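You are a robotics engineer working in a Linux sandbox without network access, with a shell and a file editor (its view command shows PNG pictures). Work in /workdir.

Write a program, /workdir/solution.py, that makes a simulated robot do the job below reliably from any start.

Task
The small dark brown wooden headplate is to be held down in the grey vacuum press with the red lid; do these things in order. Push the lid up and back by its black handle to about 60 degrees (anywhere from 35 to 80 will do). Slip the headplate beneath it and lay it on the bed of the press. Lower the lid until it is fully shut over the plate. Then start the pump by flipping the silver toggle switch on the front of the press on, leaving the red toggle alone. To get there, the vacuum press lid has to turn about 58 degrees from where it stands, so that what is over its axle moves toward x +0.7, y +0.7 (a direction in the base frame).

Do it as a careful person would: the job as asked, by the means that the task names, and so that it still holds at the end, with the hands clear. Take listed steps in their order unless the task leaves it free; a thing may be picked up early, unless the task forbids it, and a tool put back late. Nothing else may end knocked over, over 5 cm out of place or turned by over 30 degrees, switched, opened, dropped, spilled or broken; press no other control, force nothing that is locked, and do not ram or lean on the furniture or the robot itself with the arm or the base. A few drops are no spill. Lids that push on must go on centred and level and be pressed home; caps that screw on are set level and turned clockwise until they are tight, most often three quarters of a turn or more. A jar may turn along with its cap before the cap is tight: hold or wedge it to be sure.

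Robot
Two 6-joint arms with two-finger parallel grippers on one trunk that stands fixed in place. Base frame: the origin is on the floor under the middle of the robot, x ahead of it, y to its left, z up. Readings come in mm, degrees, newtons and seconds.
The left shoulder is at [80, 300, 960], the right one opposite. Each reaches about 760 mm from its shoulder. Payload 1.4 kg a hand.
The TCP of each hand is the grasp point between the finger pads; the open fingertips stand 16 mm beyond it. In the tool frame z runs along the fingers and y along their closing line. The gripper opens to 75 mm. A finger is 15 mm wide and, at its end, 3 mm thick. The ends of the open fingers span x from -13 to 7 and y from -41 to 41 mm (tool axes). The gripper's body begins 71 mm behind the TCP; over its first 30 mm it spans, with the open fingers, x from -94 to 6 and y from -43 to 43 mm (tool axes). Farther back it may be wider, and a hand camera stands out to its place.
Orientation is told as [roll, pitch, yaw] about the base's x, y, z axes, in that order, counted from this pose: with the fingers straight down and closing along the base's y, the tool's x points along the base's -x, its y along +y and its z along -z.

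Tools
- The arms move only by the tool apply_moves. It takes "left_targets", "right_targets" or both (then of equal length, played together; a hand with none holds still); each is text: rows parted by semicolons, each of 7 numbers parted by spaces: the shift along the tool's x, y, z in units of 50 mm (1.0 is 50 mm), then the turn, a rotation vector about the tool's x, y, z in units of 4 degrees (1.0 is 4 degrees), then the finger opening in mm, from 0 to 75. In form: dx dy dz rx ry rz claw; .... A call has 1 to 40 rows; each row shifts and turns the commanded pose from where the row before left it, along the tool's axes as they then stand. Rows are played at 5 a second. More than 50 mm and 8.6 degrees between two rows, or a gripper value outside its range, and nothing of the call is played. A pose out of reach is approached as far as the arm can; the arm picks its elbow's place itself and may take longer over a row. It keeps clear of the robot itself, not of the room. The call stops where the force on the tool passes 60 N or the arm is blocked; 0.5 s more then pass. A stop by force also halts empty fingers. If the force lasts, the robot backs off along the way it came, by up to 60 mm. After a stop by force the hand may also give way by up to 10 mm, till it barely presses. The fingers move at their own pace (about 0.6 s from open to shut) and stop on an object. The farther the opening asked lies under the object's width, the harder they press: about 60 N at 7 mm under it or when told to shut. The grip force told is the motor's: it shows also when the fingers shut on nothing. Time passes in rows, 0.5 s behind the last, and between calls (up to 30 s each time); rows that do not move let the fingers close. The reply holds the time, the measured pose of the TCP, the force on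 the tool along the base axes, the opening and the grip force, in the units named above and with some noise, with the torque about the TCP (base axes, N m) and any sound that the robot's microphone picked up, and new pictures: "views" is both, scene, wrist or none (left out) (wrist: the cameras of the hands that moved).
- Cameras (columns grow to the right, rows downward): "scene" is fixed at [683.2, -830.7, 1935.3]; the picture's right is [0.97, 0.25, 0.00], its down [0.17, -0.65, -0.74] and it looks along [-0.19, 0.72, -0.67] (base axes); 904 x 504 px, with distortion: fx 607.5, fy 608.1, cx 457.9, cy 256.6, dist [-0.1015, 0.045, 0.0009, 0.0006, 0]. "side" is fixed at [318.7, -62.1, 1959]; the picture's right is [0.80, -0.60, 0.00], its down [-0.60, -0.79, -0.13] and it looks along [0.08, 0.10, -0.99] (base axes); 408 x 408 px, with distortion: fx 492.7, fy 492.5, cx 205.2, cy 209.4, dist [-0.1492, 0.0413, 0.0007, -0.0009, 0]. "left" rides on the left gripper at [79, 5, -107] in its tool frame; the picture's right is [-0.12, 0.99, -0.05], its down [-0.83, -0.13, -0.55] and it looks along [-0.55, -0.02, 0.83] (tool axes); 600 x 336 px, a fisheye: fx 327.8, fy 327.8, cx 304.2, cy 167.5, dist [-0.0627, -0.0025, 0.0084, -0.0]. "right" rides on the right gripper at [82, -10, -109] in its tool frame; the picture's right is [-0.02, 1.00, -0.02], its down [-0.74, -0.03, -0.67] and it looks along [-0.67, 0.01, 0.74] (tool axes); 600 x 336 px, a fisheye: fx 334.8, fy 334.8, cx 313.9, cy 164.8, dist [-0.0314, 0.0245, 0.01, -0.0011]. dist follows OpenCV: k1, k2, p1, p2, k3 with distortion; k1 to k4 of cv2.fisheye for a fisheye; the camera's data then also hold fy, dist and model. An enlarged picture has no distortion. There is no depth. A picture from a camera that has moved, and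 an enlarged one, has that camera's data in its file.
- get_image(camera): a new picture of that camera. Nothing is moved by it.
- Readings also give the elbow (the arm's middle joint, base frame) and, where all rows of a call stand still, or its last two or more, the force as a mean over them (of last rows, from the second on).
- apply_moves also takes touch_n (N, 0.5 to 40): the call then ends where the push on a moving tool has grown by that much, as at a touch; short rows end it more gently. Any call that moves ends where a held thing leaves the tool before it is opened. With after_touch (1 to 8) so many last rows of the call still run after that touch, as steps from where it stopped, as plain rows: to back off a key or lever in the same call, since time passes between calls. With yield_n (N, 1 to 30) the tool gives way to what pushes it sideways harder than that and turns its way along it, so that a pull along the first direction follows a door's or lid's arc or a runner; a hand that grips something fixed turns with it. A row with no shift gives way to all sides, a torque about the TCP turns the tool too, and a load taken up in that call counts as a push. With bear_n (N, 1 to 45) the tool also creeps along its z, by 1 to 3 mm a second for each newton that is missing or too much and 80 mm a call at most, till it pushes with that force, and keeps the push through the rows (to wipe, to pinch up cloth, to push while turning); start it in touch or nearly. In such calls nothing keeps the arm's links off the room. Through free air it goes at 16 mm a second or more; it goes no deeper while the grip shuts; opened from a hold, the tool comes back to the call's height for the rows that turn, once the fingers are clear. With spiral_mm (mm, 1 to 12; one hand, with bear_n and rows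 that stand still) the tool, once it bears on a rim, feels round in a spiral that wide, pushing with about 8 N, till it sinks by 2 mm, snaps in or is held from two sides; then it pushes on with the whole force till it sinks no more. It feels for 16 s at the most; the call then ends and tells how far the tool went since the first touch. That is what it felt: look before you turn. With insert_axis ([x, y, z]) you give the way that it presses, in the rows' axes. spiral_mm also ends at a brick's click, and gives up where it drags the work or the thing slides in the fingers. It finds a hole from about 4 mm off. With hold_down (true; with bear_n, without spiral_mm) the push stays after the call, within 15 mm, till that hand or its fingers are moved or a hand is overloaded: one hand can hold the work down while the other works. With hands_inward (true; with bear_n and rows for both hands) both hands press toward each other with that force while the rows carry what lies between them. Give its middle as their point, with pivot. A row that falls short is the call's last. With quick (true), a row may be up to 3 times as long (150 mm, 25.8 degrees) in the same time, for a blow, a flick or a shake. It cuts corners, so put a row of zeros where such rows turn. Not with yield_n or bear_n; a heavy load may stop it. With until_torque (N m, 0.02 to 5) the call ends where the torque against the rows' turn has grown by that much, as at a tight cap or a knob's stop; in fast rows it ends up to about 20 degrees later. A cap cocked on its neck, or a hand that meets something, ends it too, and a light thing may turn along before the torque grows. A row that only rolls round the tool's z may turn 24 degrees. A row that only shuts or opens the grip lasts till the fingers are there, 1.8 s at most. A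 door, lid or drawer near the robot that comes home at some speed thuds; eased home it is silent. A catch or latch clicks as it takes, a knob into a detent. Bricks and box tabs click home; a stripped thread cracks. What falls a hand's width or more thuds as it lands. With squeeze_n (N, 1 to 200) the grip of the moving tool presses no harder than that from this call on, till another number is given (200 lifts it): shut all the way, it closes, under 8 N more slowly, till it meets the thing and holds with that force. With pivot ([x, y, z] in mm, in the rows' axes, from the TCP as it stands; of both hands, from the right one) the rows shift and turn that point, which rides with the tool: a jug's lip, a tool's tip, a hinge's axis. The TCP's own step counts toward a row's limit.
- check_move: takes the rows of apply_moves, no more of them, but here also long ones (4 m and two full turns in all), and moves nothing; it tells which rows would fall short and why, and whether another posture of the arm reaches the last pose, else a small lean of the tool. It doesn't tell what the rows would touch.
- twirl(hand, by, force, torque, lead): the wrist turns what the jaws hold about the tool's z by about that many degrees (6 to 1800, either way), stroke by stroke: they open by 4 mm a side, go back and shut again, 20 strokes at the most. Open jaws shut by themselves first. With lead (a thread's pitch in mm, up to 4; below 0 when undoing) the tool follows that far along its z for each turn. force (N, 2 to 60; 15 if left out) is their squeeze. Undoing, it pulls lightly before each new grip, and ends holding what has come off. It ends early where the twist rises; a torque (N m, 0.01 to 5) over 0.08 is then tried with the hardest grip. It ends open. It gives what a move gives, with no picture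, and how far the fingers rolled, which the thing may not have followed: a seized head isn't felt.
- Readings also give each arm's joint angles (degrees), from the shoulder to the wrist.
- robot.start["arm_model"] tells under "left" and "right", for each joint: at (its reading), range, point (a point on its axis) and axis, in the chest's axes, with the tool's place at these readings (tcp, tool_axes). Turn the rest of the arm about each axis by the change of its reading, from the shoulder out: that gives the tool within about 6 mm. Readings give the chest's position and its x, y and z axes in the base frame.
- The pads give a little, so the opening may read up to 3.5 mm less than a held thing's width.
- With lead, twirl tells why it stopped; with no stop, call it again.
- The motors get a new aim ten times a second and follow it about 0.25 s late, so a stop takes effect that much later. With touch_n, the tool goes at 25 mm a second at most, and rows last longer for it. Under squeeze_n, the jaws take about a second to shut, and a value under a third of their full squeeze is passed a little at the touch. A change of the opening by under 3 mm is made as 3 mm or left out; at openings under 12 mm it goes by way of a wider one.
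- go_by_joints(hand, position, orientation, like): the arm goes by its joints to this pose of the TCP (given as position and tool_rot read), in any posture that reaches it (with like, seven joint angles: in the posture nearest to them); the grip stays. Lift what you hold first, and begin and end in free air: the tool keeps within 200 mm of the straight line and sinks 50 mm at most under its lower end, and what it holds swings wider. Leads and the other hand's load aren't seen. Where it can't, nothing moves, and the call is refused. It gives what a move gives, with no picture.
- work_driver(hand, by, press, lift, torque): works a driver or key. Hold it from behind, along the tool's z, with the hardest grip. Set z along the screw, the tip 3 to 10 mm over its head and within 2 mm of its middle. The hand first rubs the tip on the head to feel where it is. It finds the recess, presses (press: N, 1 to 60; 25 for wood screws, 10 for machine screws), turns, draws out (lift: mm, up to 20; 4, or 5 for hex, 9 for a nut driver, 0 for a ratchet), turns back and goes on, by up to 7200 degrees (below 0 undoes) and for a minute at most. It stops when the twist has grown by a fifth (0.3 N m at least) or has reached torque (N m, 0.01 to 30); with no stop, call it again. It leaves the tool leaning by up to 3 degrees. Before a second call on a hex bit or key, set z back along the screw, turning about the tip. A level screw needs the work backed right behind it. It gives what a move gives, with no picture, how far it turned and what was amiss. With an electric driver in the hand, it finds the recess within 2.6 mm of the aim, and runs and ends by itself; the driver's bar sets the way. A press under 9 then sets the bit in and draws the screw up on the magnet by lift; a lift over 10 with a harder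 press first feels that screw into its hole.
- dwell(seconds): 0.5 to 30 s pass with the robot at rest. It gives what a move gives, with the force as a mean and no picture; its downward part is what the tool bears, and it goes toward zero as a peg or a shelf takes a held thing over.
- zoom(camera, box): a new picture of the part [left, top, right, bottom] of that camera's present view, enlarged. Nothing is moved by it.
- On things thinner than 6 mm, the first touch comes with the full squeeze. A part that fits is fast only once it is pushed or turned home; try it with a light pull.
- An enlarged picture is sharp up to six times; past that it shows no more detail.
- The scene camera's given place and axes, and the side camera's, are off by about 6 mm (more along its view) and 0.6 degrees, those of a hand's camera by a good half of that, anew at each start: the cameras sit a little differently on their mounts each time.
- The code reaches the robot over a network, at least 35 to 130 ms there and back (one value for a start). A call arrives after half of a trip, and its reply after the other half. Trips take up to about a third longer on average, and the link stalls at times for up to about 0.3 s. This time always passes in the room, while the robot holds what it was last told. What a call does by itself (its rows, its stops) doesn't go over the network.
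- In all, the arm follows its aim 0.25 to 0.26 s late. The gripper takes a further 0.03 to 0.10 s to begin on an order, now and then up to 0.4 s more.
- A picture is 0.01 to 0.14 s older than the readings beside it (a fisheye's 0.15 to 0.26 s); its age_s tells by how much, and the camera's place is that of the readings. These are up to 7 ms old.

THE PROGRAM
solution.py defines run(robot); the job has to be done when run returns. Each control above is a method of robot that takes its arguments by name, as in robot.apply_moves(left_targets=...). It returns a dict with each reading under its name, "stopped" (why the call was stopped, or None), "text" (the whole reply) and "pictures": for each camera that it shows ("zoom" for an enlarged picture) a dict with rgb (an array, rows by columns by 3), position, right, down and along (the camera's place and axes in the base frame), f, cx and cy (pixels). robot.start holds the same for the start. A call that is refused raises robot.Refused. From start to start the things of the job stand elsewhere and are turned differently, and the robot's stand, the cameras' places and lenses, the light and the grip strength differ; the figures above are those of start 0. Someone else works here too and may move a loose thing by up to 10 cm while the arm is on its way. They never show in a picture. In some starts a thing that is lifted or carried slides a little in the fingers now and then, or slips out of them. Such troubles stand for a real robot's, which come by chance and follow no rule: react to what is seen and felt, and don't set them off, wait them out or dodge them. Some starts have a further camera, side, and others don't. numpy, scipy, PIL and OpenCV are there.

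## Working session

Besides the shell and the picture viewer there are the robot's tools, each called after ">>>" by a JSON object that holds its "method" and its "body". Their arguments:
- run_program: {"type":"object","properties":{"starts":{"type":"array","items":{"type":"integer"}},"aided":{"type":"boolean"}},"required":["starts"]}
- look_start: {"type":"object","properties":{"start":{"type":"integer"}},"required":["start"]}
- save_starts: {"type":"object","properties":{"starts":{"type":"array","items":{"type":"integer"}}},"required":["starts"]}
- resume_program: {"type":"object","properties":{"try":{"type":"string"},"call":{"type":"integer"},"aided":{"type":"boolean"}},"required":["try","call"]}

Start 0 reads:
clock: 0.0
left_position: [399.2, 303.5, 891.2]
left_tool_rot: [0.4, -0.7, -0.1]
left_ft_force: [-0.2, 0.4, -0.5]
left_moment: [-0.02, 0.0, 0.0]
left_finger_gap: 74.9
left_grasp_force: 0.1
left_joint angles: [-0.3, 26.2, 0.0, 92.4, 60.7, 90.4, -0.4]
left_elbow: [197.0, 301.1, 1197.0]
right_position: [401.0, -302.0, 889.2]
right_tool_rot: [-0.4, -0.6, 0.2]
right_ft_force: [-0.2, -0.7, -0.8]
right_moment: [0.0, 0.01, 0.0]
right_finger_gap: 74.9
right_grasp_force: 0.0
right_joint angles: [-0.1, 26.8, 0.0, 92.1, 60.5, 90.4, -0.2]
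right_elbow: [199.0, -300.0, 1195.9]
chest position: [-0.3, 0.1, 960.0]
chest axes: [[1.0, 0.0, 0.0], [0.0, 1.0, 0.0], [0.0, 0.0, 1.0]]
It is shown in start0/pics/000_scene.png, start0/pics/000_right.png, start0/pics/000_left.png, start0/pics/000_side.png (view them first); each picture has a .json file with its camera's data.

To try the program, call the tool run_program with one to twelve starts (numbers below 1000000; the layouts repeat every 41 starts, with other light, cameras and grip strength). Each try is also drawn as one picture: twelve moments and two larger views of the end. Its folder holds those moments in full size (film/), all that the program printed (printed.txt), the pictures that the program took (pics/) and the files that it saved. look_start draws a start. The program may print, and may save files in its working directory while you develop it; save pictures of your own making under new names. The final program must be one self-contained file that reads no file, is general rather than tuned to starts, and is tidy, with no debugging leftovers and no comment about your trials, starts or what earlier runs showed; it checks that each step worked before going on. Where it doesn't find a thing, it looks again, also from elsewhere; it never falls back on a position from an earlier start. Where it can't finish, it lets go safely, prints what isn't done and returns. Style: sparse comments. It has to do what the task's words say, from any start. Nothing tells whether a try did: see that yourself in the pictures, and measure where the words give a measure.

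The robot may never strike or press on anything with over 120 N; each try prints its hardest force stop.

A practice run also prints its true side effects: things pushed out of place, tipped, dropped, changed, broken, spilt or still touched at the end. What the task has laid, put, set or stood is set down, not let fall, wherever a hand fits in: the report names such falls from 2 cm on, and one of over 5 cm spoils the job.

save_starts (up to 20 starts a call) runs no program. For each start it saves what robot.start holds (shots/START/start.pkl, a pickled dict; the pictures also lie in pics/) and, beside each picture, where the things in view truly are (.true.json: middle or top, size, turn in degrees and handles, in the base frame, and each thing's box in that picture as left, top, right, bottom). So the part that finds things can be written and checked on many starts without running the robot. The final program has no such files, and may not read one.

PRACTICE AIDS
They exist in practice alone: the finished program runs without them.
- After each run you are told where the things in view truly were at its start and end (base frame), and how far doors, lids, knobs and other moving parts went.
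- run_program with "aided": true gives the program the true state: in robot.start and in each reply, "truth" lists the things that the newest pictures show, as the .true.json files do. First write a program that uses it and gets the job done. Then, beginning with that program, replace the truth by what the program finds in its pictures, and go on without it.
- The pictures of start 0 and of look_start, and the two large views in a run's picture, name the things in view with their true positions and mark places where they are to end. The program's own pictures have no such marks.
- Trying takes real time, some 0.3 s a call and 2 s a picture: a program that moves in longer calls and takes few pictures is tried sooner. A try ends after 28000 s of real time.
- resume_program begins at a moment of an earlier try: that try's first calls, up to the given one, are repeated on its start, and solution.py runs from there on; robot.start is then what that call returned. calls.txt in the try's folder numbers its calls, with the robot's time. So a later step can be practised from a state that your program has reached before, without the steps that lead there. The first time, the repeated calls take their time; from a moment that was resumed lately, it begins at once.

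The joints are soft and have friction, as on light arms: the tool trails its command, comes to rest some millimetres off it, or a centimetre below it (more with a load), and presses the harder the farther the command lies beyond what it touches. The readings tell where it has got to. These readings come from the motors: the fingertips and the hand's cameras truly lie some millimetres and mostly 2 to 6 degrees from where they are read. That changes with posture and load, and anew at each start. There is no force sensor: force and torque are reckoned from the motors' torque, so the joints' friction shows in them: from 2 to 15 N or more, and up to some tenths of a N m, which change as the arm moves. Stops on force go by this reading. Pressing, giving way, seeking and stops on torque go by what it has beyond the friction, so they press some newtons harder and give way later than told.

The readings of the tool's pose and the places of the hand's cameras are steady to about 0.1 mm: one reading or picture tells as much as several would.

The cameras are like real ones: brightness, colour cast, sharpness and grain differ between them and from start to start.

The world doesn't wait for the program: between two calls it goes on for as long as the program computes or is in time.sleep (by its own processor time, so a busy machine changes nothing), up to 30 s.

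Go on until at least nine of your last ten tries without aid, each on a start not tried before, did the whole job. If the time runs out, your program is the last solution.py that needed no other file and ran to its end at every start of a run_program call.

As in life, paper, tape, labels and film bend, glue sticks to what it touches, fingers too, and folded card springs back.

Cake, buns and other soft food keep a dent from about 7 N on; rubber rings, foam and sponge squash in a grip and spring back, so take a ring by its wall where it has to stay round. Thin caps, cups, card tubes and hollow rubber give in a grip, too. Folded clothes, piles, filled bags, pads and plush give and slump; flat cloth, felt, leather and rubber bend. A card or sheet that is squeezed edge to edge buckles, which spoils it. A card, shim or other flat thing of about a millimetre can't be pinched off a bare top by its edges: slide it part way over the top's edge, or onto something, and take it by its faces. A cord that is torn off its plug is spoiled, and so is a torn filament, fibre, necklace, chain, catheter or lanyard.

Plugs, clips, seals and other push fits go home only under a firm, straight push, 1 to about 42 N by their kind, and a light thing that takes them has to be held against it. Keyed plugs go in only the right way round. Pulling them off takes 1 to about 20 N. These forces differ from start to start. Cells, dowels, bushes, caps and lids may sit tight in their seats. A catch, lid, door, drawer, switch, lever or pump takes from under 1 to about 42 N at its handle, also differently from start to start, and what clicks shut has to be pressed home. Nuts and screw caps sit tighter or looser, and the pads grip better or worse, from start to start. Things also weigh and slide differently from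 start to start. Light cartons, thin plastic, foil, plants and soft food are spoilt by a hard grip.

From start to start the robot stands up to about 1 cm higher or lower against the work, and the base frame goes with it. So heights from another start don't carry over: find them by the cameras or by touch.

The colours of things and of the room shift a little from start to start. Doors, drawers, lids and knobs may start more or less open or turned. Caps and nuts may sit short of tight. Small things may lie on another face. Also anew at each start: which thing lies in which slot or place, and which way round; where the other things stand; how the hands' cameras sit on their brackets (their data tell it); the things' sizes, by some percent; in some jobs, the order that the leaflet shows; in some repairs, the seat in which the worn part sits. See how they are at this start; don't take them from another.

```bash
cd /workdir; ls -laR . | head -60; for f in start0/pics/*.json; do echo $f; cat $f; echo; done; nproc; python -c "import cv2, scipy, numpy; print(cv2.__version__, scipy.__version__, numpy.__version__)"; pip list 2>/dev/null | head -80
```

```text
.:
total 16
drwxr-xr-x  4 agent agent 4096 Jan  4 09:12 .
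drwxr-xr-x 22 root  root  4096 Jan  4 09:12 ..
drwxr-xr-x  2 agent agent 4096 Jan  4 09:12 pics
drwxr-xr-x  3 agent agent 4096 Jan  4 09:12 start0

./pics:
total 8
drwxr-xr-x 2 agent agent 4096 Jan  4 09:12 .
drwxr-xr-x 4 agent agent 4096 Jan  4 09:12 ..

./start0:
total 12
drwxr-xr-x 3 agent agent 4096 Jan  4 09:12 .
drwxr-xr-x 4 agent agent 4096 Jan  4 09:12 ..
drwxr-xr-x 2 agent agent 4096 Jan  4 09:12 pics

./start0/pics:
total 1456
drwxr-xr-x 2 agent agent   4096 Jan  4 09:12 .
drwxr-xr-x 3 agent agent   4096 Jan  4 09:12 ..
-rw-r--r-- 1 agent agent    269 Jan  1  1970 000_left.json
-rw-r--r-- 1 agent agent 243015 Jan  1  1970 000_left.png
-rw-r--r-- 1 agent agent    271 Jan  1  1970 000_right.json
-rw-r--r-- 1 agent agent 286054 Jan  1  1970 000_right.png
-rw-r--r-- 1 agent agent    273 Jan  1  1970 000_scene.json
-rw-r--r-- 1 agent agent 689912 Jan  1  1970 000_scene.png
-rw-r--r-- 1 agent agent    275 Jan  1  1970 000_side.json
-rw-r--r-- 1 agent agent 238665 Jan  1  1970 000_side.png
start0/pics/000_left.json
{"position": [318.9, 306.7, 997.5], "right": [0.1223, 0.9908, 0.059], "down": [0.819, -0.1344, 0.5579], "along": [0.5607, -0.0199, -0.8279], "f": 327.8, "cx": 304.2, "cy": 167.5, "fy": 327.8, "dist": [-0.0627, -0.0025, 0.0084, -0.0], "model": "fisheye", "age_s": 0.223}
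start0/pics/000_right.json
{"position": [319.4, -311.8, 998.5], "right": [0.0121, 0.9998, 0.0144], "down": [0.7356, -0.0187, 0.6771], "along": [0.6773, 0.0023, -0.7357], "f": 334.8, "cx": 313.9, "cy": 164.8, "fy": 334.8, "dist": [-0.0314, 0.0245, 0.01, -0.0011], "model": "fisheye", "age_s": 0.168}
start0/pics/000_scene.json
{"position": [683.2, -830.7, 1935.3], "right": [0.9678, 0.2516, 0.0], "down": [0.1695, -0.6522, -0.7388], "along": [-0.1859, 0.7151, -0.6739], "f": 607.5, "cx": 457.9, "cy": 256.6, "fy": 608.1, "dist": [-0.1015, 0.045, 0.0009, 0.0006, 0], "model": "radial", "age_s": 0.065}
start0/pics/000_side.json
{"position": [318.7, -62.1, 1959.0], "right": [0.7963, -0.6049, 0.0], "down": [-0.5998, -0.7896, -0.1298], "along": [0.0785, 0.1033, -0.9915], "f": 492.7, "cx": 205.2, "cy": 209.4, "fy": 492.5, "dist": [-0.1492, 0.0413, 0.0007, -0.0009, 0], "model": "radial", "age_s": 0.115}
2
4.12.0 1.16.1 2.3.5
```

View /workdir/start0/pics/000_scene.png

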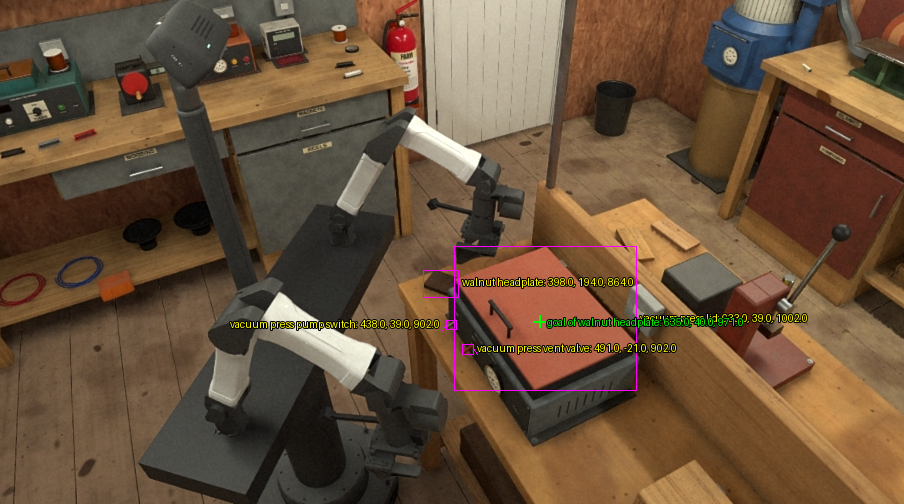

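View /workdir/start0/pics/000_right.png

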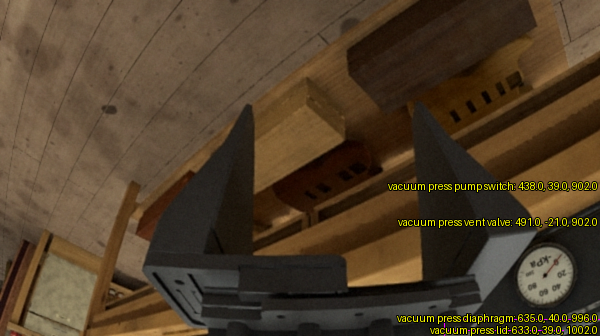

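View /workdir/start0/pics/000_left.png

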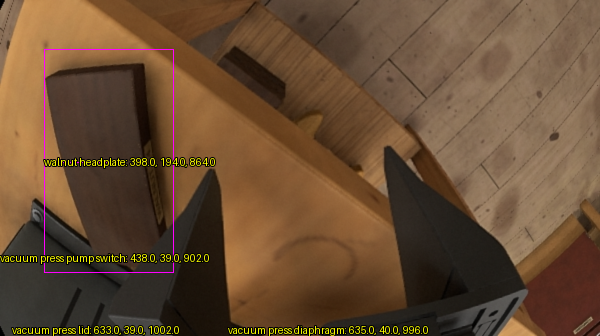

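View /workdir/start0/pics/000_side.png

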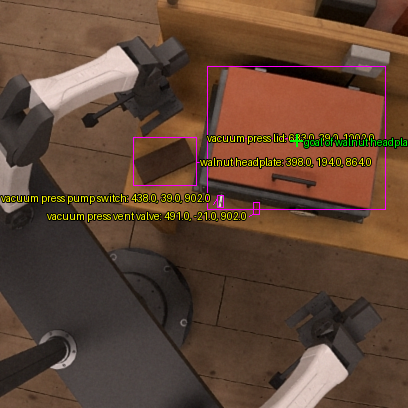

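>>> {"method": "save_starts", "body": {"starts": [0,1,2,3,4,5,6,7,8,9,10,11,12,13,14,15,16,17,18,19]}}

```text
shots/0: start.pkl, pics/000_scene.true.json, pics/000_right.true.json, pics/000_left.true.json, pics/000_side.true.json
shots/1: start.pkl, pics/000_scene.true.json, pics/000_right.true.json, pics/000_left.true.json, pics/000_side.true.json
shots/2: start.pkl, pics/000_scene.true.json, pics/000_right.true.json, pics/000_left.true.json, pics/000_side.true.json
shots/3: start.pkl, pics/000_scene.true.json, pics/000_right.true.json, pics/000_left.true.json, pics/000_side.true.json
shots/4: start.pkl, pics/000_scene.true.json, pics/000_right.true.json, pics/000_left.true.json, pics/000_side.true.json
shots/5: start.pkl, pics/000_scene.true.json, pics/000_right.true.json, pics/000_left.true.json, pics/000_side.true.json
shots/6: start.pkl, pics/000_scene.true.json, pics/000_right.true.json, pics/000_left.true.json, pics/000_side.true.json
shots/7: start.pkl, pics/000_scene.true.json, pics/000_right.true.json, pics/000_left.true.json, pics/000_side.true.json
shots/8: start.pkl, pics/000_scene.true.json, pics/000_right.true.json, pics/000_left.true.json, pics/000_side.true.json
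shots/9: start.pkl, pics/000_scene.true.json, pics/000_right.true.json, pics/000_left.true.json, pics/000_side.true.json
shots/10: start.pkl, pics/000_scene.true.json, pics/000_right.true.json, pics/000_left.true.json, pics/000_side.true.json
shots/11: start.pkl, pics/000_scene.true.json, pics/000_right.true.json, pics/000_left.true.json, pics/000_side.true.json
shots/12: start.pkl, pics/000_scene.true.json, pics/000_right.true.json, pics/000_left.true.json, pics/000_side.true.json
shots/13: start.pkl, pics/000_scene.true.json, pics/000_right.true.json, pics/000_left.true.json, pics/000_side.true.json
shots/14: start.pkl, pics/000_scene.true.json, pics/000_right.true.json, pics/000_left.true.json, pics/000_side.true.json
shots/15: start.pkl, pics/000_scene.true.json, pics/000_right.true.json, pics/000_left.true.json, pics/000_side.true.json
shots/16: start.pkl, pics/000_scene.true.json, pics/000_right.true.json, pics/000_left.true.json, pics/000_side.true.json
shots/17: start.pkl, pics/000_scene.true.json, pics/000_right.true.json, pics/000_left.true.json, pics/000_side.true.json
shots/18: start.pkl, pics/000_scene.true.json, pics/000_right.true.json, pics/000_left.true.json, pics/000_side.true.json
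shots/19: start.pkl, pics/000_scene.true.json, pics/000_right.true.json, pics/000_left.true.json, pics/000_side.true.json
```

```bash
cd /workdir; ls shots/0 shots/0/pics; for f in shots/0/pics/*.true.json; do echo $f; cat $f; echo; done; python -c "
import pickle
s=pickle.load(open('shots/0/start.pkl','rb'))
for k,v in s.items():
    if k=='pictures':
        for c,p in v.items(): print(c,{a:(b if a!='rgb' else b.shape) for a,b in p.items()})
    else: print(k,':',v)
"
```

```text
shots/0:
pics
start.pkl

shots/0/pics:
000_left.json
000_left.png
000_left.true.json
000_right.json
000_right.png
000_right.true.json
000_scene.json
000_scene.png
000_scene.true.json
000_side.json
000_side.png
000_side.true.json
shots/0/pics/000_left.true.json
{"time_s": 0.0, "things": [{"name": "vacuum press lid", "centre": [633.0, 39.0, 1002.0], "handles": [[560.0, -27.0, 1039.0]], "moves": "turns", "axis": [-0.66, 0.75, 0.0], "pivot": [727.0, 122.0, 999.0], "now": -0.0, "shut_open": [0.0, 95.0], "box": [12, 396, 252, 499]}, {"name": "walnut headplate", "centre": [398.0, 194.0, 864.0], "size": [130.0, 60.0, 14.0], "yaw": 167.0, "tilt": 0, "foot_top_z": [857.0, 871.0], "box": [44, 49, 173, 272]}, {"name": "vacuum press bed", "top": [635.0, 40.0, 971.0], "size": [260.0, 180.0], "yaw": -48.0}, {"name": "vacuum press pump switch", "centre": [438.0, 39.0, 902.0], "handles": [[433.0, 35.0, 899.0]], "moves": "turns", "axis": [-0.66, 0.75, 0.0], "pivot": [449.0, 49.0, 909.0], "now": -0.0, "shut_open": [0.0, 50.0], "box": [-15, 247, -1, 270]}, {"name": "vacuum press vent valve", "centre": [491.0, -21.0, 902.0], "handles": [[486.0, -25.0, 899.0]], "moves": "turns", "axis": [-0.66, 0.75, 0.0], "pivot": [503.0, -11.0, 909.0], "now": -0.0, "shut_open": [0.0, 50.0]}, {"name": "vacuum press diaphragm", "centre":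 [635.0, 40.0, 996.0], "moves": "slides", "axis": [0.0, 0.0, -1.0], "now": -0.0, "shut_open": [0.0, 20.0], "box": [12, 396, 224, 485]}]}
shots/0/pics/000_right.true.json
{"time_s": 0.0, "things": [{"name": "vacuum press lid", "centre": [633.0, 39.0, 1002.0], "handles": [[560.0, -27.0, 1039.0]], "moves": "turns", "axis": [-0.66, 0.75, 0.0], "pivot": [727.0, 122.0, 999.0], "now": -0.0, "shut_open": [0.0, 95.0], "box": [444, 319, 682, 461]}, {"name": "walnut headplate", "centre": [398.0, 194.0, 864.0], "size": [130.0, 60.0, 14.0], "yaw": 167.0, "tilt": 0, "foot_top_z": [857.0, 871.0]}, {"name": "vacuum press bed", "top": [635.0, 40.0, 971.0], "size": [260.0, 180.0], "yaw": -48.0}, {"name": "vacuum press pump switch", "centre": [438.0, 39.0, 902.0], "handles": [[433.0, 35.0, 899.0]], "moves": "turns", "axis": [-0.66, 0.75, 0.0], "pivot": [449.0, 49.0, 909.0], "now": -0.0, "shut_open": [0.0, 50.0], "box": [695, 173, 701, 198]}, {"name": "vacuum press vent valve", "centre": [491.0, -21.0, 902.0], "handles": [[486.0, -25.0, 899.0]], "moves": "turns", "axis": [-0.66, 0.75, 0.0], "pivot": [503.0, -11.0, 909.0], "now": -0.0, "shut_open": [0.0, 50.0], "box": [625, 211, 640, 238]}, {"name": "vacuum press diaphragm", "centre": [635.0, 40.0, 996.0], "moves": "slides", "axis": [0.0, 0.0, -1.0], "now": -0.0, "shut_open": [0.0, 20.0], "box": [618, 318, 682, 347]}]}
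shots/0/pics/000_scene.true.json
{"time_s": 0.0, "things": [{"name": "vacuum press lid", "centre": [633.0, 39.0, 1002.0], "handles": [[560.0, -27.0, 1039.0]], "moves": "turns", "axis": [-0.66, 0.75, 0.0], "pivot": [727.0, 122.0, 999.0], "now": -0.0, "shut_open": [0.0, 95.0], "box": [454, 246, 636, 390]}, {"name": "walnut headplate", "centre": [398.0, 194.0, 864.0], "size": [130.0, 60.0, 14.0], "yaw": 167.0, "tilt": 0, "foot_top_z": [857.0, 871.0], "box": [423, 270, 458, 297]}, {"name": "vacuum press bed", "top": [635.0, 40.0, 971.0], "size": [260.0, 180.0], "yaw": -48.0}, {"name": "vacuum press pump switch", "centre": [438.0, 39.0, 902.0], "handles": [[433.0, 35.0, 899.0]], "moves": "turns", "axis": [-0.66, 0.75, 0.0], "pivot": [449.0, 49.0, 909.0], "now": -0.0, "shut_open": [0.0, 50.0], "box": [446, 320, 456, 329]}, {"name": "vacuum press vent valve", "centre": [491.0, -21.0, 902.0], "handles": [[486.0, -25.0, 899.0]], "moves": "turns", "axis": [-0.66, 0.75, 0.0], "pivot": [503.0, -11.0, 909.0], "now": -0.0, "shut_open": [0.0, 50.0], "box": [462, 344, 473, 354]}, {"name": "vacuum press diaphragm", "centre": [635.0, 40.0, 996.0], "moves": "slides", "axis": [0.0, 0.0, -1.0], "now": -0.0, "shut_open": [0.0, 20.0]}]}
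shots/0/pics/000_side.true.json
{"time_s": 0.0, "things": [{"name": "vacuum press lid", "centre": [633.0, 39.0, 1002.0], "handles": [[560.0, -27.0, 1039.0]], "moves": "turns", "axis": [-0.66, 0.75, 0.0], "pivot": [727.0, 122.0, 999.0], "now": -0.0, "shut_open": [0.0, 95.0], "box": [207, 66, 385, 209]}, {"name": "walnut headplate", "centre": [398.0, 194.0, 864.0], "size": [130.0, 60.0, 14.0], "yaw": 167.0, "tilt": 0, "foot_top_z": [857.0, 871.0], "box": [133, 137, 196, 185]}, {"name": "vacuum press bed", "top": [635.0, 40.0, 971.0], "size": [260.0, 180.0], "yaw": -48.0}, {"name": "vacuum press pump switch", "centre": [438.0, 39.0, 902.0], "handles": [[433.0, 35.0, 899.0]], "moves": "turns", "axis": [-0.66, 0.75, 0.0], "pivot": [449.0, 49.0, 909.0], "now": -0.0, "shut_open": [0.0, 50.0], "box": [217, 195, 223, 207]}, {"name": "vacuum press vent valve", "centre": [491.0, -21.0, 902.0], "handles": [[486.0, -25.0, 899.0]], "moves": "turns", "axis": [-0.66, 0.75, 0.0], "pivot": [503.0, -11.0, 909.0], "now": -0.0, "shut_open": [0.0, 50.0], "box": [253, 202, 259, 214]}, {"name": "vacuum press diaphragm", "centre": [635.0, 40.0, 996.0], "moves": "slides", "axis": [0.0, 0.0, -1.0], "now": -0.0, "shut_open": [0.0, 20.0]}]}
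stopped : None
text : clock: 0.0
left_position: [399.2, 303.5, 891.2]
left_tool_rot: [0.4, -0.7, -0.1]
left_ft_force: [-0.2, 0.4, -0.5]
left_moment: [-0.02, 0.0, 0.0]
left_finger_gap: 74.9
left_grasp_force: 0.1
left_joint angles: [-0.3, 26.2, 0.0, 92.4, 60.7, 90.4, -0.4]
left_elbow: [197.0, 301.1, 1197.0]
right_position: [401.0, -302.0, 889.2]
right_tool_rot: [-0.4, -0.6, 0.2]
right_ft_force: [-0.2, -0.7, -0.8]
right_moment: [0.0, 0.01, 0.0]
right_finger_gap: 74.9
right_grasp_force: 0.0
right_joint angles: [-0.1, 26.8, 0.0, 92.1, 60.5, 90.4, -0.2]
right_elbow: [199.0, -300.0, 1195.9]
chest position: [-0.3, 0.1, 960.0]
chest axes: [[1.0, 0.0, 0.0], [0.0, 1.0, 0.0], [0.0, 0.0, 1.0]]
clock : 0.0
left_position : [399.2, 303.5, 891.2]
left_tool_rot : [0.4, -0.7, -0.1]
left_ft_force : [-0.2, 0.4, -0.5]
left_moment : [-0.02, 0.0, 0.0]
left_finger_gap : 74.9
left_grasp_force : 0.1
left_joint angles : [-0.3, 26.2, 0.0, 92.4, 60.7, 90.4, -0.4]
left_elbow : [197.0, 301.1, 1197.0]
right_position : [401.0, -302.0, 889.2]
right_tool_rot : [-0.4, -0.6, 0.2]
right_ft_force : [-0.2, -0.7, -0.8]
right_moment : [0.0, 0.01, 0.0]
right_finger_gap : 74.9
right_grasp_force : 0.0
right_joint angles : [-0.1, 26.8, 0.0, 92.1, 60.5, 90.4, -0.2]
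right_elbow : [199.0, -300.0, 1195.9]
chest position : [-0.3, 0.1, 960.0]
chest axes : [[1.0, 0.0, 0.0], [0.0, 1.0, 0.0], [0.0, 0.0, 1.0]]
scene {'position': array([ 683.2, -830.7, 1935.3]), 'right': array([0.9678, 0.2516, 0.    ]), 'down': array([ 0.1695, -0.6522, -0.7388]), 'along': array([-0.1859,  0.7151, -0.6739]), 'f': 607.5, 'cx': 457.9, 'cy': 256.6, 'fy': 608.1, 'dist': array([-0.1015,  0.045 ,  0.0009,  0.0006,  0.    ]), 'model': 'radial', 'age_s': 0.065, 'rgb': (504, 904, 3)}
right {'position': array([ 319.4, -311.8,  998.5]), 'right': array([0.0121, 0.9998, 0.0144]), 'down': array([ 0.7356, -0.0187,  0.6771]), 'along': array([ 0.6773,  0.0023, -0.7357]), 'f': 334.8, 'cx': 313.9, 'cy': 164.8, 'fy': 334.8, 'dist': array([-0.0314,  0.0245,  0.01  , -0.0011]), 'model': 'fisheye', 'age_s': 0.168, 'rgb': (336, 600, 3)}
left {'position': array([318.9, 306.7, 997.5]), 'right': array([0.1223, 0.9908, 0.059 ]), 'down': array([ 0.819 , -0.1344,  0.5579]), 'along': array([ 0.5607, -0.0199, -0.8279]), 'f': 327.8, 'cx': 304.2, 'cy': 167.5, 'fy': 327.8, 'dist': array([-0.0627, -0.0025,  0.0084, -0.    ]), 'model': 'fisheye', 'age_s': 0.223, 'rgb': (336, 600, 3)}
side {'position': array([ 318.7,  -62.1, 1959. ]), 'right': array([ 0.7963, -0.6049,  0.    ]), 'down': array([-0.5998, -0.7896, -0.1298]), 'along': array([ 0.0785,  0.1033, -0.9915]), 'f': 492.7, 'cx': 205.2, 'cy': 209.4, 'fy': 492.5, 'dist': array([-0.1492,  0.0413,  0.0007, -0.0009,  0.    ]), 'model': 'radial', 'age_s': 0.115, 'rgb': (408, 408, 3)}
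arm_model : {'left': {'at': [-0.32, 26.23, 0.0, 92.38, 60.74, 90.4, -0.38], 'range': [[-148.0, 173.0], [-88.0, 118.0], [0.0, 0.0], [2.0, 175.0], [-88.0, 88.0], [2.0, 178.0], [-118.0, 118.0]], 'point': [[60.0, 300.0, -40.9], [80.0, 300.1, 0.0], [80.0, 300.1, 0.0], [196.7, 300.7, 236.8], [440.5, 302.1, 172.2], [480.8, 302.3, 98.6], [441.7, 302.4, 62.9]], 'axis': [[0.0, 0.0, -1.0], [-0.0055, 1.0, 0.0], [0.0, 0.0, 0.0], [-0.0055, 1.0, 0.0], [-0.0055, 1.0, 0.0], [0.9999, 0.0055, 0.0115], [-0.0114, -0.007, 0.9999]], 'slides': [False, False, False, False, False, False, False], 'tcp': [399.2, 303.3, -68.6], 'tool_axes': [[-0.9999, 0.001, -0.0114], [0.001, 1.0, 0.007], [0.0114, 0.007, -0.9999]]}, 'right': {'at': [-0.08, 26.78, 0.0, 92.05, 60.53, 90.42, -0.24], 'range': [[-148.0, 173.0], [-88.0, 118.0], [0.0, 0.0], [2.0, 175.0], [-88.0, 88.0], [2.0, 178.0], [-118.0, 118.0]], 'point': [[60.0, -300.0, -40.9], [80.0, -300.0, 0.0], [80.0, -300.0, 0.0], [199.0, -300.2, 235.7], [442.5, -300.5, 170.1], [482.8, -300.6, 96.5], [443.7, -300.8, 60.8]], 'axis': [[0.0, 0.0, 1.0], [0.0015, 1.0, 0.0], [0.0, 0.0, 0.0], [0.0015, 1.0, 0.0], [0.0015, 1.0, 0.0], [-0.9999, 0.0015, -0.0111], [0.0111, -0.0074, -0.9999]], 'slides': [False, False, False, False, False, False, False], 'tcp': [401.2, -301.9, -70.7], 'tool_axes': [[-0.9999, -0.0027, -0.0111], [-0.0026, 1.0, -0.0074], [0.0111, -0.0074, -0.9999]]}}
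```

>>> {"method": "save_starts", "body": {"starts": [20,21,22,23,24,25,26,27,28,29]}}

```text
shots/20: start.pkl, pics/000_scene.true.json, pics/000_right.true.json, pics/000_left.true.json, pics/000_side.true.json
shots/21: start.pkl, pics/000_scene.true.json, pics/000_right.true.json, pics/000_left.true.json, pics/000_side.true.json
shots/22: start.pkl, pics/000_scene.true.json, pics/000_right.true.json, pics/000_left.true.json, pics/000_side.true.json
shots/23: start.pkl, pics/000_scene.true.json, pics/000_right.true.json, pics/000_left.true.json, pics/000_side.true.json
shots/24: start.pkl, pics/000_scene.true.json, pics/000_right.true.json, pics/000_left.true.json, pics/000_side.true.json
shots/25: start.pkl, pics/000_scene.true.json, pics/000_right.true.json, pics/000_left.true.json, pics/000_side.true.json
shots/26: start.pkl, pics/000_scene.true.json, pics/000_right.true.json, pics/000_left.true.json, pics/000_side.true.json
shots/27: start.pkl, pics/000_scene.true.json, pics/000_right.true.json, pics/000_left.true.json, pics/000_side.true.json
shots/28: start.pkl, pics/000_scene.true.json, pics/000_right.true.json, pics/000_left.true.json, pics/000_side.true.json
shots/29: start.pkl, pics/000_scene.true.json, pics/000_right.true.json, pics/000_left.true.json, pics/000_side.true.json
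```

```bash
cd /workdir; cat > tab.py <<'E'
import json,pickle,glob,sys,numpy as np
def truth(s):
    T={}
    for f in glob.glob(f'shots/{s}/pics/*.true.json'):
        for t in json.load(open(f))['things']: T[t['name']]=t
    return T
if __name__=='__main__':
  for s in sorted(int(p.split('/')[1]) for p in glob.glob('shots/*')):
    T=truth(s); st=pickle.load(open(f'shots/{s}/start.pkl','rb'))
    L=T['vacuum press lid'];P=T['walnut headplate'];B=T['vacuum press bed'];S=T['vacuum press pump switch'];V=T['vacuum press vent valve']
    a=np.array(L['axis']); a/=np.linalg.norm(a); u=np.array([a[1],-a[0],0]); o=np.array(B['top'])
    R=np.array([u,a,[0,0,1]])
    f=lambda p:np.round(R@(np.array(p)-o)).astype(int).tolist()
    print(s,list(st['pictures'])[3:],'bed',B['top'],B['size'],'yaw',round(np.degrees(np.arctan2(u[1],u[0]))),'lid',L['now'],'h',f(L['handles'][0]),'pv',f(L['pivot']),'sw',f(S['pivot']),f(S['handles'][0]),S['now'],'v',f(V['pivot']),V['now'],'| P',P['centre'],f(P['centre']),P['size'],P['yaw'],[k for k in T if 'vacuum' not in k and 'walnut' not in k], st['pictures']['scene']['position'])
E
python tab.py
```

```text
0 ['side'] bed [635.0, 40.0, 971.0] [260.0, 180.0] yaw 41 lid -0.0 h [-101, -1, 68] pv [123, 1, 28] sw [-134, 130, -62] [-155, 130, -72] -0.0 v [-133, 49, -62] -0.0 | P [398.0, 194.0, 864.0] [-76, 272, -107] [130.0, 60.0, 14.0] 167.0 [] [ 683.2 -830.7 1935.3]
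1 ['side'] bed [698.0, 205.0, 967.0] [260.0, 180.0] yaw 43 lid -0.0 h [-100, 0, 68] pv [125, 0, 28] sw [-132, 130, -62] [-154, 130, -72] -0.0 v [-131, 50, -62] -0.0 | P [538.0, 396.0, 860.0] [13, 249, -107] [130.0, 60.0, 14.0] 56.0 [] [ 194.4  574.8 1875.7]
2 ['side'] bed [596.0, -138.0, 967.0] [260.0, 180.0] yaw 6 lid -0.0 h [-100, -1, 68] pv [125, 0, 28] sw [-133, 129, -62] [-154, 129, -72] -0.0 v [-132, 49, -62] -0.0 | P [453.0, 121.0, 860.0] [-116, 272, -107] [130.0, 60.0, 14.0] 134.0 [] [ 221.3 -467.6 1806.4]
3 ['side'] bed [656.0, 325.0, 966.0] [260.0, 180.0] yaw 52 lid -0.0 h [-100, 0, 68] pv [124, 1, 28] sw [-132, 130, -62] [-154, 130, -72] -0.0 v [-132, 50, -62] -0.0 | P [476.0, 532.0, 859.0] [52, 269, -107] [130.0, 60.0, 14.0] 12.0 [] [ 840.7 -366.5 1840.6]
4 ['side'] bed [770.0, 2.0, 970.0] [260.0, 180.0] yaw 39 lid -0.0 h [-100, 0, 68] pv [124, 0, 28] sw [-133, 130, -62] [-155, 130, -72] -0.0 v [-132, 50, -62] -0.0 | P [668.0, 274.0, 863.0] [92, 276, -107] [130.0, 60.0, 14.0] -62.0 [] [-248.4  880.5 2286.7]
5 ['side'] bed [382.0, 663.0, 972.0] [260.0, 180.0] yaw 90 lid -0.0 h [-100, 0, 68] pv [124, 0, 28] sw [-132, 131, -62] [-154, 131, -72] -0.0 v [-132, 51, -62] -0.0 | P [86.0, 705.0, 865.0] [42, 296, -107] [130.0, 60.0, 14.0] -51.0 [] [-981.5  194.  1846.2]
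6 ['side'] bed [636.0, 384.0, 982.0] [260.0, 180.0] yaw 88 lid -0.0 h [-100, 0, 68] pv [123, 0, 28] sw [-132, 130, -62] [-154, 130, -72] -0.0 v [-132, 50, -62] -0.0 | P [370.0, 518.0, 875.0] [123, 271, -107] [130.0, 60.0, 14.0] -23.0 [] [ 534.2 -844.4 2065.8]
7 ['side'] bed [657.0, -132.0, 965.0] [260.0, 180.0] yaw 3 lid -0.0 h [-100, 0, 68] pv [124, 0, 28] sw [-131, 130, -62] [-153, 130, -72] -0.0 v [-132, 50, -62] -0.0 | P [551.0, 184.0, 858.0] [-87, 322, -107] [130.0, 60.0, 14.0] -146.0 [] [ 169.  -468.5 1774.1]
8 ['side'] bed [809.0, 293.0, 973.0] [260.0, 180.0] yaw 46 lid -0.0 h [-100, -1, 68] pv [124, 0, 28] sw [-133, 129, -62] [-154, 129, -72] -0.0 v [-133, 49, -62] -0.0 | P [690.0, 562.0, 866.0] [110, 273, -107] [130.0, 60.0, 14.0] 115.0 [] [ 757.9 -477.4 1877.4]
9 ['side'] bed [660.0, -340.0, 977.0] [260.0, 180.0] yaw 3 lid -0.0 h [-100, 0, 68] pv [124, 1, 28] sw [-133, 130, -62] [-155, 130, -72] -0.0 v [-133, 50, -62] -0.0 | P [567.0, -66.0, 870.0] [-79, 278, -107] [130.0, 60.0, 14.0] -19.0 [] [ 236.2  527.6 1779.1]
10 ['side'] bed [597.0, -381.0, 981.0] [260.0, 180.0] yaw -6 lid -0.0 h [-101, 1, 68] pv [124, 0, 28] sw [-131, 131, -62] [-153, 131, -72] -0.0 v [-132, 51, -62] -0.0 | P [639.0, -130.0, 874.0] [14, 254, -107] [130.0, 60.0, 14.0] 179.0 [] [ 236.5  556.8 1759.5]
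11 ['side'] bed [627.0, -308.0, 983.0] [260.0, 180.0] yaw 6 lid -0.0 h [-100, 0, 68] pv [124, 0, 28] sw [-133, 130, -62] [-155, 130, -72] -0.0 v [-133, 50, -62] -0.0 | P [500.0, -50.0, 876.0] [-100, 269, -107] [130.0, 60.0, 14.0] -76.0 [] [ 326.5  529.  1804.1]
12 ['side'] bed [610.0, -380.0, 980.0] [260.0, 180.0] yaw -5 lid -0.0 h [-99, 0, 68] pv [124, 0, 28] sw [-132, 130, -62] [-153, 130, -72] -0.0 v [-132, 50, -62] -0.0 | P [611.0, -99.0, 873.0] [-24, 280, -107] [130.0, 60.0, 14.0] -178.0 [] [ 255.1  518.5 1804.9]
13 ['side'] bed [568.0, -535.0, 983.0] [260.0, 180.0] yaw -45 lid -0.0 h [-100, 0, 68] pv [123, 0, 28] sw [-132, 129, -62] [-155, 129, -72] -0.0 v [-133, 49, -62] -0.0 | P [725.0, -323.0, 876.0] [-39, 261, -107] [130.0, 60.0, 14.0] 130.0 [] [ 767.3  541.4 1761.7]
14 ['side'] bed [659.0, -418.0, 977.0] [260.0, 180.0] yaw -3 lid -0.0 h [-100, 0, 68] pv [124, 1, 28] sw [-132, 130, -62] [-154, 130, -72] -0.0 v [-132, 50, -62] -0.0 | P [706.0, -130.0, 870.0] [33, 290, -107] [130.0, 60.0, 14.0] -175.0 [] [ 738.   654.7 1609.6]
15 ['side'] bed [530.0, 563.0, 982.0] [260.0, 180.0] yaw 90 lid -0.0 h [-100, 1, 68] pv [124, 0, 28] sw [-132, 131, -62] [-154, 131, -72] -0.0 v [-132, 51, -62] -0.0 | P [261.0, 570.0, 875.0] [7, 269, -107] [130.0, 60.0, 14.0] 5.0 [] [ 542.7 -657.7 1666. ]
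16 ['side'] bed [621.0, 328.0, 970.0] [260.0, 180.0] yaw 45 lid -0.0 h [-100, 0, 67] pv [124, -1, 28] sw [-131, 130, -62] [-153, 130, -73] -0.0 v [-131, 50, -62] -0.0 | P [434.0, 564.0, 862.0] [37, 299, -108] [130.0, 60.0, 14.0] -112.0 [] [ 647.7  173.  2094.4]
17 ['side'] bed [608.0, -342.0, 975.0] [260.0, 180.0] yaw -2 lid -0.0 h [-99, 1, 68] pv [124, 0, 28] sw [-131, 131, -62] [-153, 130, -72] -0.0 v [-132, 51, -62] -0.0 | P [615.0, -66.0, 868.0] [-1, 276, -107] [130.0, 60.0, 14.0] -113.0 [] [  97.5  775.  1996.4]
18 ['side'] bed [633.0, -376.0, 972.0] [260.0, 180.0] yaw 2 lid -0.0 h [-100, 0, 67] pv [124, 1, 28] sw [-132, 130, -62] [-154, 130, -73] -0.0 v [-132, 50, -62] -0.0 | P [599.0, -110.0, 864.0] [-26, 267, -108] [130.0, 60.0, 14.0] 87.0 [] [ 548.5  529.8 1793.9]
19 ['side'] bed [631.0, 85.0, 974.0] [260.0, 180.0] yaw 40 lid -0.0 h [-100, 0, 68] pv [124, -1, 28] sw [-132, 129, -62] [-153, 130, -72] -0.0 v [-132, 50, -62] -0.0 | P [479.0, 308.0, 867.0] [26, 269, -107] [130.0, 60.0, 14.0] 77.0 ['maple headplate'] [ 296.2  848.6 1493.6]
20 ['side'] bed [728.0, -267.0, 969.0] [260.0, 180.0] yaw 4 lid -0.0 h [-100, 0, 68] pv [124, -1, 28] sw [-132, 130, -62] [-154, 130, -72] -0.0 v [-132, 49, -62] -0.0 | P [627.0, 20.0, 862.0] [-81, 293, -107] [130.0, 60.0, 14.0] 12.0 [] [ 588.6  625.6 1696.9]
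21 ['side'] bed [635.0, -379.0, 971.0] [260.0, 180.0] yaw -2 lid -0.0 h [-100, 0, 68] pv [124, 0, 28] sw [-131, 131, -62] [-153, 130, -72] -0.0 v [-132, 51, -62] -0.0 | P [619.0, -115.0, 864.0] [-27, 263, -107] [130.0, 60.0, 14.0] 151.0 [] [ 463.2  927.3 1879.6]
22 ['side'] bed [628.0, -327.0, 974.0] [260.0, 180.0] yaw 1 lid -0.0 h [-100, -1, 68] pv [124, 0, 28] sw [-131, 130, -62] [-153, 129, -72] -0.0 v [-132, 50, -62] -0.0 | P [652.0, -51.0, 867.0] [30, 275, -107] [130.0, 60.0, 14.0] -97.0 [] [ 432.2  705.3 1571.1]
23 ['side'] bed [696.0, -200.0, 978.0] [260.0, 180.0] yaw 6 lid -0.0 h [-101, 0, 68] pv [124, 0, 28] sw [-133, 129, -62] [-154, 130, -72] -0.0 v [-132, 50, -62] -0.0 | P [677.0, 112.0, 871.0] [16, 312, -107] [130.0, 60.0, 14.0] 14.0 [] [ 534.4  657.4 1666.9]
24 ['side'] bed [737.0, 271.0, 974.0] [260.0, 180.0] yaw 50 lid -0.0 h [-101, 1, 68] pv [124, 0, 28] sw [-132, 131, -62] [-153, 131, -72] -0.0 v [-132, 51, -62] -0.0 | P [438.0, 359.0, 867.0] [-123, 286, -107] [130.0, 60.0, 14.0] 33.0 [] [1059.4 -206.2 1795.2]
25 ['side'] bed [544.0, -242.0, 976.0] [260.0, 180.0] yaw 7 lid -0.0 h [-100, 0, 68] pv [124, 0, 28] sw [-132, 130, -62] [-154, 131, -72] -0.0 v [-132, 50, -62] -0.0 | P [461.0, 31.0, 869.0] [-50, 281, -107] [130.0, 60.0, 14.0] 140.0 [] [  66.  535. 1752.]
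26 ['side'] bed [661.0, -351.0, 970.0] [260.0, 180.0] yaw 1 lid -0.0 h [-100, 0, 68] pv [124, 1, 28] sw [-131, 130, -62] [-153, 130, -72] -0.0 v [-132, 50, -62] -0.0 | P [560.0, -89.0, 863.0] [-96, 264, -107] [130.0, 60.0, 14.0] -41.0 [] [ 339.2  809.1 2012.8]
27 ['side'] bed [596.0, -161.0, 966.0] [260.0, 180.0] yaw 6 lid -0.0 h [-100, 1, 68] pv [124, 1, 28] sw [-132, 131, -62] [-154, 131, -72] -0.0 v [-133, 50, -62] -0.0 | P [671.0, 126.0, 859.0] [103, 278, -107] [130.0, 60.0, 14.0] -31.0 [] [  25.4 -402.2 1840. ]
28 ['side'] bed [649.0, -356.0, 970.0] [260.0, 180.0] yaw -1 lid -0.0 h [-100, 0, 68] pv [124, 0, 28] sw [-132, 130, -62] [-154, 130, -72] -0.0 v [-132, 50, -62] -0.0 | P [742.0, -69.0, 863.0] [87, 289, -107] [130.0, 60.0, 14.0] -124.0 [] [ 348.1  449.3 1858.5]
29 ['side'] bed [619.0, 45.0, 975.0] [260.0, 180.0] yaw 45 lid -0.0 h [-100, 0, 68] pv [124, 1, 28] sw [-133, 130, -62] [-155, 130, -73] -0.0 v [-132, 50, -62] -0.0 | P [373.0, 176.0, 868.0] [-79, 267, -107] [130.0, 60.0, 14.0] -94.0 ['maple headplate'] [   5.9 -468.9 1711.9]
```

```bash
cd /workdir; mkdir -p v; cat > mont.py <<'E'
import cv2,numpy as np,sys
def mont(ims,cols,out,w=None,labels=None):
    ims=[cv2.imread(i) if isinstance(i,str) else i for i in ims]
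    if w is None: w=max(i.shape[1] for i in ims)
    ims=[cv2.resize(i,(w,int(i.shape[0]*w/i.shape[1])),interpolation=cv2.INTER_AREA if w<i.shape[1] else cv2.INTER_CUBIC) for i in ims]
    h=max(i.shape[0] for i in ims)
    rows=(len(ims)+cols-1)//cols
    M=np.zeros((rows*h,cols*w,3),np.uint8)
    for k,i in enumerate(ims):
        i=i.copy()
        if labels: cv2.putText(i,str(labels[k]),(4,18),0,0.6,(0,255,255),2)
        M[k//cols*h:k//cols*h+i.shape[0],k%cols*w:k%cols*w+w]=i
    cv2.imwrite(out,M)
E
python -c "
from mont import *
mont([f'shots/{s}/pics/000_scene.png' for s in range(1,13)],3,'v/a.png',660,list(range(1,13)))
mont([f'shots/{s}/pics/000_side.png' for s in range(0,20)],5,'v/b.png',400,list(range(0,20)))
import pickle
for s in range(30):
    st=pickle.load(open(f'shots/{s}/start.pkl','rb'))
    print(s,{c:(p['rgb'].shape[:2],p['f']) for c,p in st['pictures'].items()},st['pictures']['side']['position'],st['left_position'],st['right_position'],st['chest position'])
"
```

```text
0 {'scene': ((504, 904), 607.5), 'right': ((336, 600), 334.8), 'left': ((336, 600), 327.8), 'side': ((408, 408), 492.7)} [ 318.7  -62.1 1959. ] [399.2, 303.5, 891.2] [401.0, -302.0, 889.2] [-0.3, 0.1, 960.0]
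1 {'scene': ((504, 904), 580.9), 'right': ((336, 600), 334.1), 'left': ((336, 600), 331.4), 'side': ((408, 408), 503.2)} [ 539.1   77.4 2048.7] [306.5, 298.7, 885.0] [397.9, -299.7, 884.4] [-0.2, 0.1, 959.9]
2 {'scene': ((504, 904), 653.4), 'right': ((336, 600), 328.7), 'left': ((336, 600), 334.8), 'side': ((408, 408), 493.3)} [ 475.2 -222.1 2291.7] [397.5, 300.9, 885.4] [308.1, -299.8, 884.9] [-0.0, 0.1, 960.0]
3 {'scene': ((504, 904), 619.7), 'right': ((336, 600), 338.1), 'left': ((336, 600), 313.1), 'side': ((408, 408), 413.3)} [ 228.5   88.9 2081.1] [305.5, 298.4, 884.9] [397.5, -299.8, 884.2] [0.0, 0.2, 960.0]
4 {'scene': ((504, 904), 638.4), 'right': ((336, 600), 324.8), 'left': ((336, 600), 333.5), 'side': ((408, 408), 421.8)} [ 209.3  113.8 1951.7] [397.3, 300.9, 884.7] [397.5, -297.7, 884.0] [0.2, -0.0, 959.9]
5 {'scene': ((504, 904), 638.4), 'right': ((336, 600), 343.2), 'left': ((336, 600), 325.5), 'side': ((408, 408), 363.9)} [ 230.6  482.6 2196.6] [398.4, 300.1, 885.3] [397.4, -300.6, 884.5] [-0.1, 0.0, 960.0]
6 {'scene': ((504, 904), 619.7), 'right': ((336, 600), 336.5), 'left': ((336, 600), 325.2), 'side': ((408, 408), 437.3)} [ 470.6  346.1 2112.5] [236.7, 462.7, 1034.8] [398.4, -300.0, 883.4] [-0.2, -0.1, 960.0]
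7 {'scene': ((504, 904), 589.2), 'right': ((336, 600), 346.3), 'left': ((336, 600), 340.5), 'side': ((408, 408), 493.3)} [  69.1   12.7 2264. ] [396.4, 299.5, 885.0] [396.9, -296.8, 884.2] [0.1, -0.1, 959.9]
8 {'scene': ((504, 904), 651.3), 'right': ((336, 600), 325.4), 'left': ((336, 600), 332.2), 'side': ((408, 408), 419.0)} [ 742.4  433.8 2086.1] [398.0, 300.5, 891.9] [394.2, -300.1, 884.1] [0.2, 0.1, 959.8]
9 {'scene': ((504, 904), 440.1), 'right': ((336, 600), 333.4), 'left': ((336, 600), 343.0), 'side': ((408, 408), 468.4)} [ 514.8 -324.6 2018.1] [396.1, 303.1, 887.0] [396.9, -303.5, 884.2] [-0.1, 0.1, 960.2]
10 {'scene': ((504, 904), 400.0), 'right': ((336, 600), 315.7), 'left': ((336, 600), 324.0), 'side': ((408, 408), 447.1)} [ 479.1 -270.2 2044.6] [397.0, 299.9, 886.1] [303.3, -299.1, 884.8] [-0.0, 0.0, 960.1]
11 {'scene': ((504, 904), 416.4), 'right': ((336, 600), 337.9), 'left': ((336, 600), 337.8), 'side': ((408, 408), 483.6)} [ 661.6 -127.7 2010.7] [398.0, 295.8, 886.0] [306.6, -299.9, 884.6] [-0.0, -0.0, 959.9]
12 {'scene': ((504, 904), 393.4), 'right': ((336, 600), 344.7), 'left': ((336, 600), 328.4), 'side': ((408, 408), 498.2)} [ 604.1 -365.8 2008.1] [397.3, 302.8, 885.3] [308.1, -302.2, 884.7] [0.0, -0.0, 959.9]
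13 {'scene': ((504, 904), 625.9), 'right': ((336, 600), 325.1), 'left': ((336, 600), 335.5), 'side': ((408, 408), 493.3)} [ 423.  -520.4 2097.9] [397.3, 297.9, 885.2] [397.0, -299.2, 884.2] [-0.1, 0.1, 960.0]
14 {'scene': ((504, 904), 589.8), 'right': ((336, 600), 329.7), 'left': ((336, 600), 338.4), 'side': ((408, 408), 468.5)} [ 784.1  -79.8 2031.5] [397.6, 301.4, 886.2] [398.5, -298.6, 884.9] [-0.0, 0.1, 959.9]
15 {'scene': ((504, 904), 651.3), 'right': ((336, 600), 344.0), 'left': ((336, 600), 344.1), 'side': ((408, 408), 387.9)} [ 160.8  111.6 2102.7] [160.5, 539.4, 888.4] [394.4, -300.0, 884.1] [0.0, -0.1, 960.0]
16 {'scene': ((504, 904), 625.9), 'right': ((336, 600), 324.5), 'left': ((336, 600), 336.6), 'side': ((408, 408), 393.1)} [-330.   761.5 1393.8] [306.6, 300.5, 885.2] [397.3, -299.8, 884.2] [0.1, -0.1, 960.2]
17 {'scene': ((504, 904), 541.2), 'right': ((336, 600), 329.3), 'left': ((336, 600), 317.5), 'side': ((408, 408), 370.8)} [ 292.3   91.2 2016.4] [398.9, 303.2, 885.6] [306.7, -302.7, 884.6] [0.1, -0.3, 960.1]
18 {'scene': ((504, 904), 601.3), 'right': ((336, 600), 339.4), 'left': ((336, 600), 338.9), 'side': ((408, 408), 490.5)} [ 502.6 -199.9 2048.5] [395.7, 303.3, 887.0] [398.0, -302.0, 885.4] [0.0, -0.0, 959.9]
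19 {'scene': ((504, 904), 423.2), 'right': ((336, 600), 348.7), 'left': ((336, 600), 319.6), 'side': ((408, 408), 449.5)} [ 614.5  272.8 1984.3] [396.7, 299.7, 885.4] [396.6, -299.6, 884.6] [-0.1, -0.2, 960.2]
20 {'scene': ((504, 904), 518.0), 'right': ((336, 600), 311.7), 'left': ((336, 600), 321.1), 'side': ((408, 408), 488.4)} [ 539.  -176.4 2010.4] [396.9, 297.1, 885.0] [397.2, -296.9, 884.3] [0.1, -0.1, 959.9]
21 {'scene': ((504, 904), 638.4), 'right': ((336, 600), 338.2), 'left': ((336, 600), 334.3), 'side': ((408, 408), 503.2)} [ 662.2 -224.8 2019.4] [397.7, 302.6, 885.0] [306.4, -302.4, 884.3] [-0.0, -0.1, 960.0]
22 {'scene': ((504, 904), 555.1), 'right': ((336, 600), 313.9), 'left': ((336, 600), 347.4), 'side': ((408, 408), 473.4)} [ 597.1 -175.5 2014.9] [397.3, 297.3, 886.1] [306.7, -301.7, 884.6] [-0.0, -0.0, 959.9]
23 {'scene': ((504, 904), 504.9), 'right': ((336, 600), 322.7), 'left': ((336, 600), 349.8), 'side': ((408, 408), 461.5)} [ 249.6  -83.8 1973. ] [396.3, 300.4, 884.8] [396.3, -299.5, 884.4] [-0.1, 0.1, 960.1]
24 {'scene': ((504, 904), 638.4), 'right': ((336, 600), 319.7), 'left': ((336, 600), 339.4), 'side': ((408, 408), 498.2)} [ 557.1  171.4 2074.2] [306.8, 299.8, 884.7] [393.6, -300.0, 884.0] [-0.0, -0.1, 960.1]
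25 {'scene': ((504, 904), 443.8), 'right': ((336, 600), 338.5), 'left': ((336, 600), 319.7), 'side': ((408, 408), 493.3)} [ 149.6 -256.2 1984.6] [397.1, 303.4, 884.7] [295.3, -376.7, 884.3] [-0.1, 0.1, 960.0]
26 {'scene': ((504, 904), 657.8), 'right': ((336, 600), 340.3), 'left': ((336, 600), 334.3), 'side': ((408, 408), 419.4)} [ 119.3  -70.4 1980.7] [398.1, 303.2, 885.0] [398.2, -297.8, 884.3] [0.1, -0.2, 960.1]
27 {'scene': ((504, 904), 632.1), 'right': ((336, 600), 342.9), 'left': ((336, 600), 332.5), 'side': ((408, 408), 459.0)} [ 388.2  249.  1996.2] [395.9, 301.5, 886.4] [302.9, -297.9, 884.4] [0.1, 0.2, 960.1]
28 {'scene': ((504, 904), 628.5), 'right': ((336, 600), 318.6), 'left': ((336, 600), 346.6), 'side': ((408, 408), 493.3)} [ 686.9 -347.6 1986.8] [396.3, 301.5, 887.4] [398.0, -299.7, 885.3] [0.1, 0.0, 959.9]
29 {'scene': ((504, 904), 593.9), 'right': ((336, 600), 329.5), 'left': ((336, 600), 349.8), 'side': ((408, 408), 436.4)} [ 374.3   38.2 1978.2] [397.6, 298.4, 884.3] [396.9, -302.6, 883.4] [-0.1, -0.0, 959.9]
```

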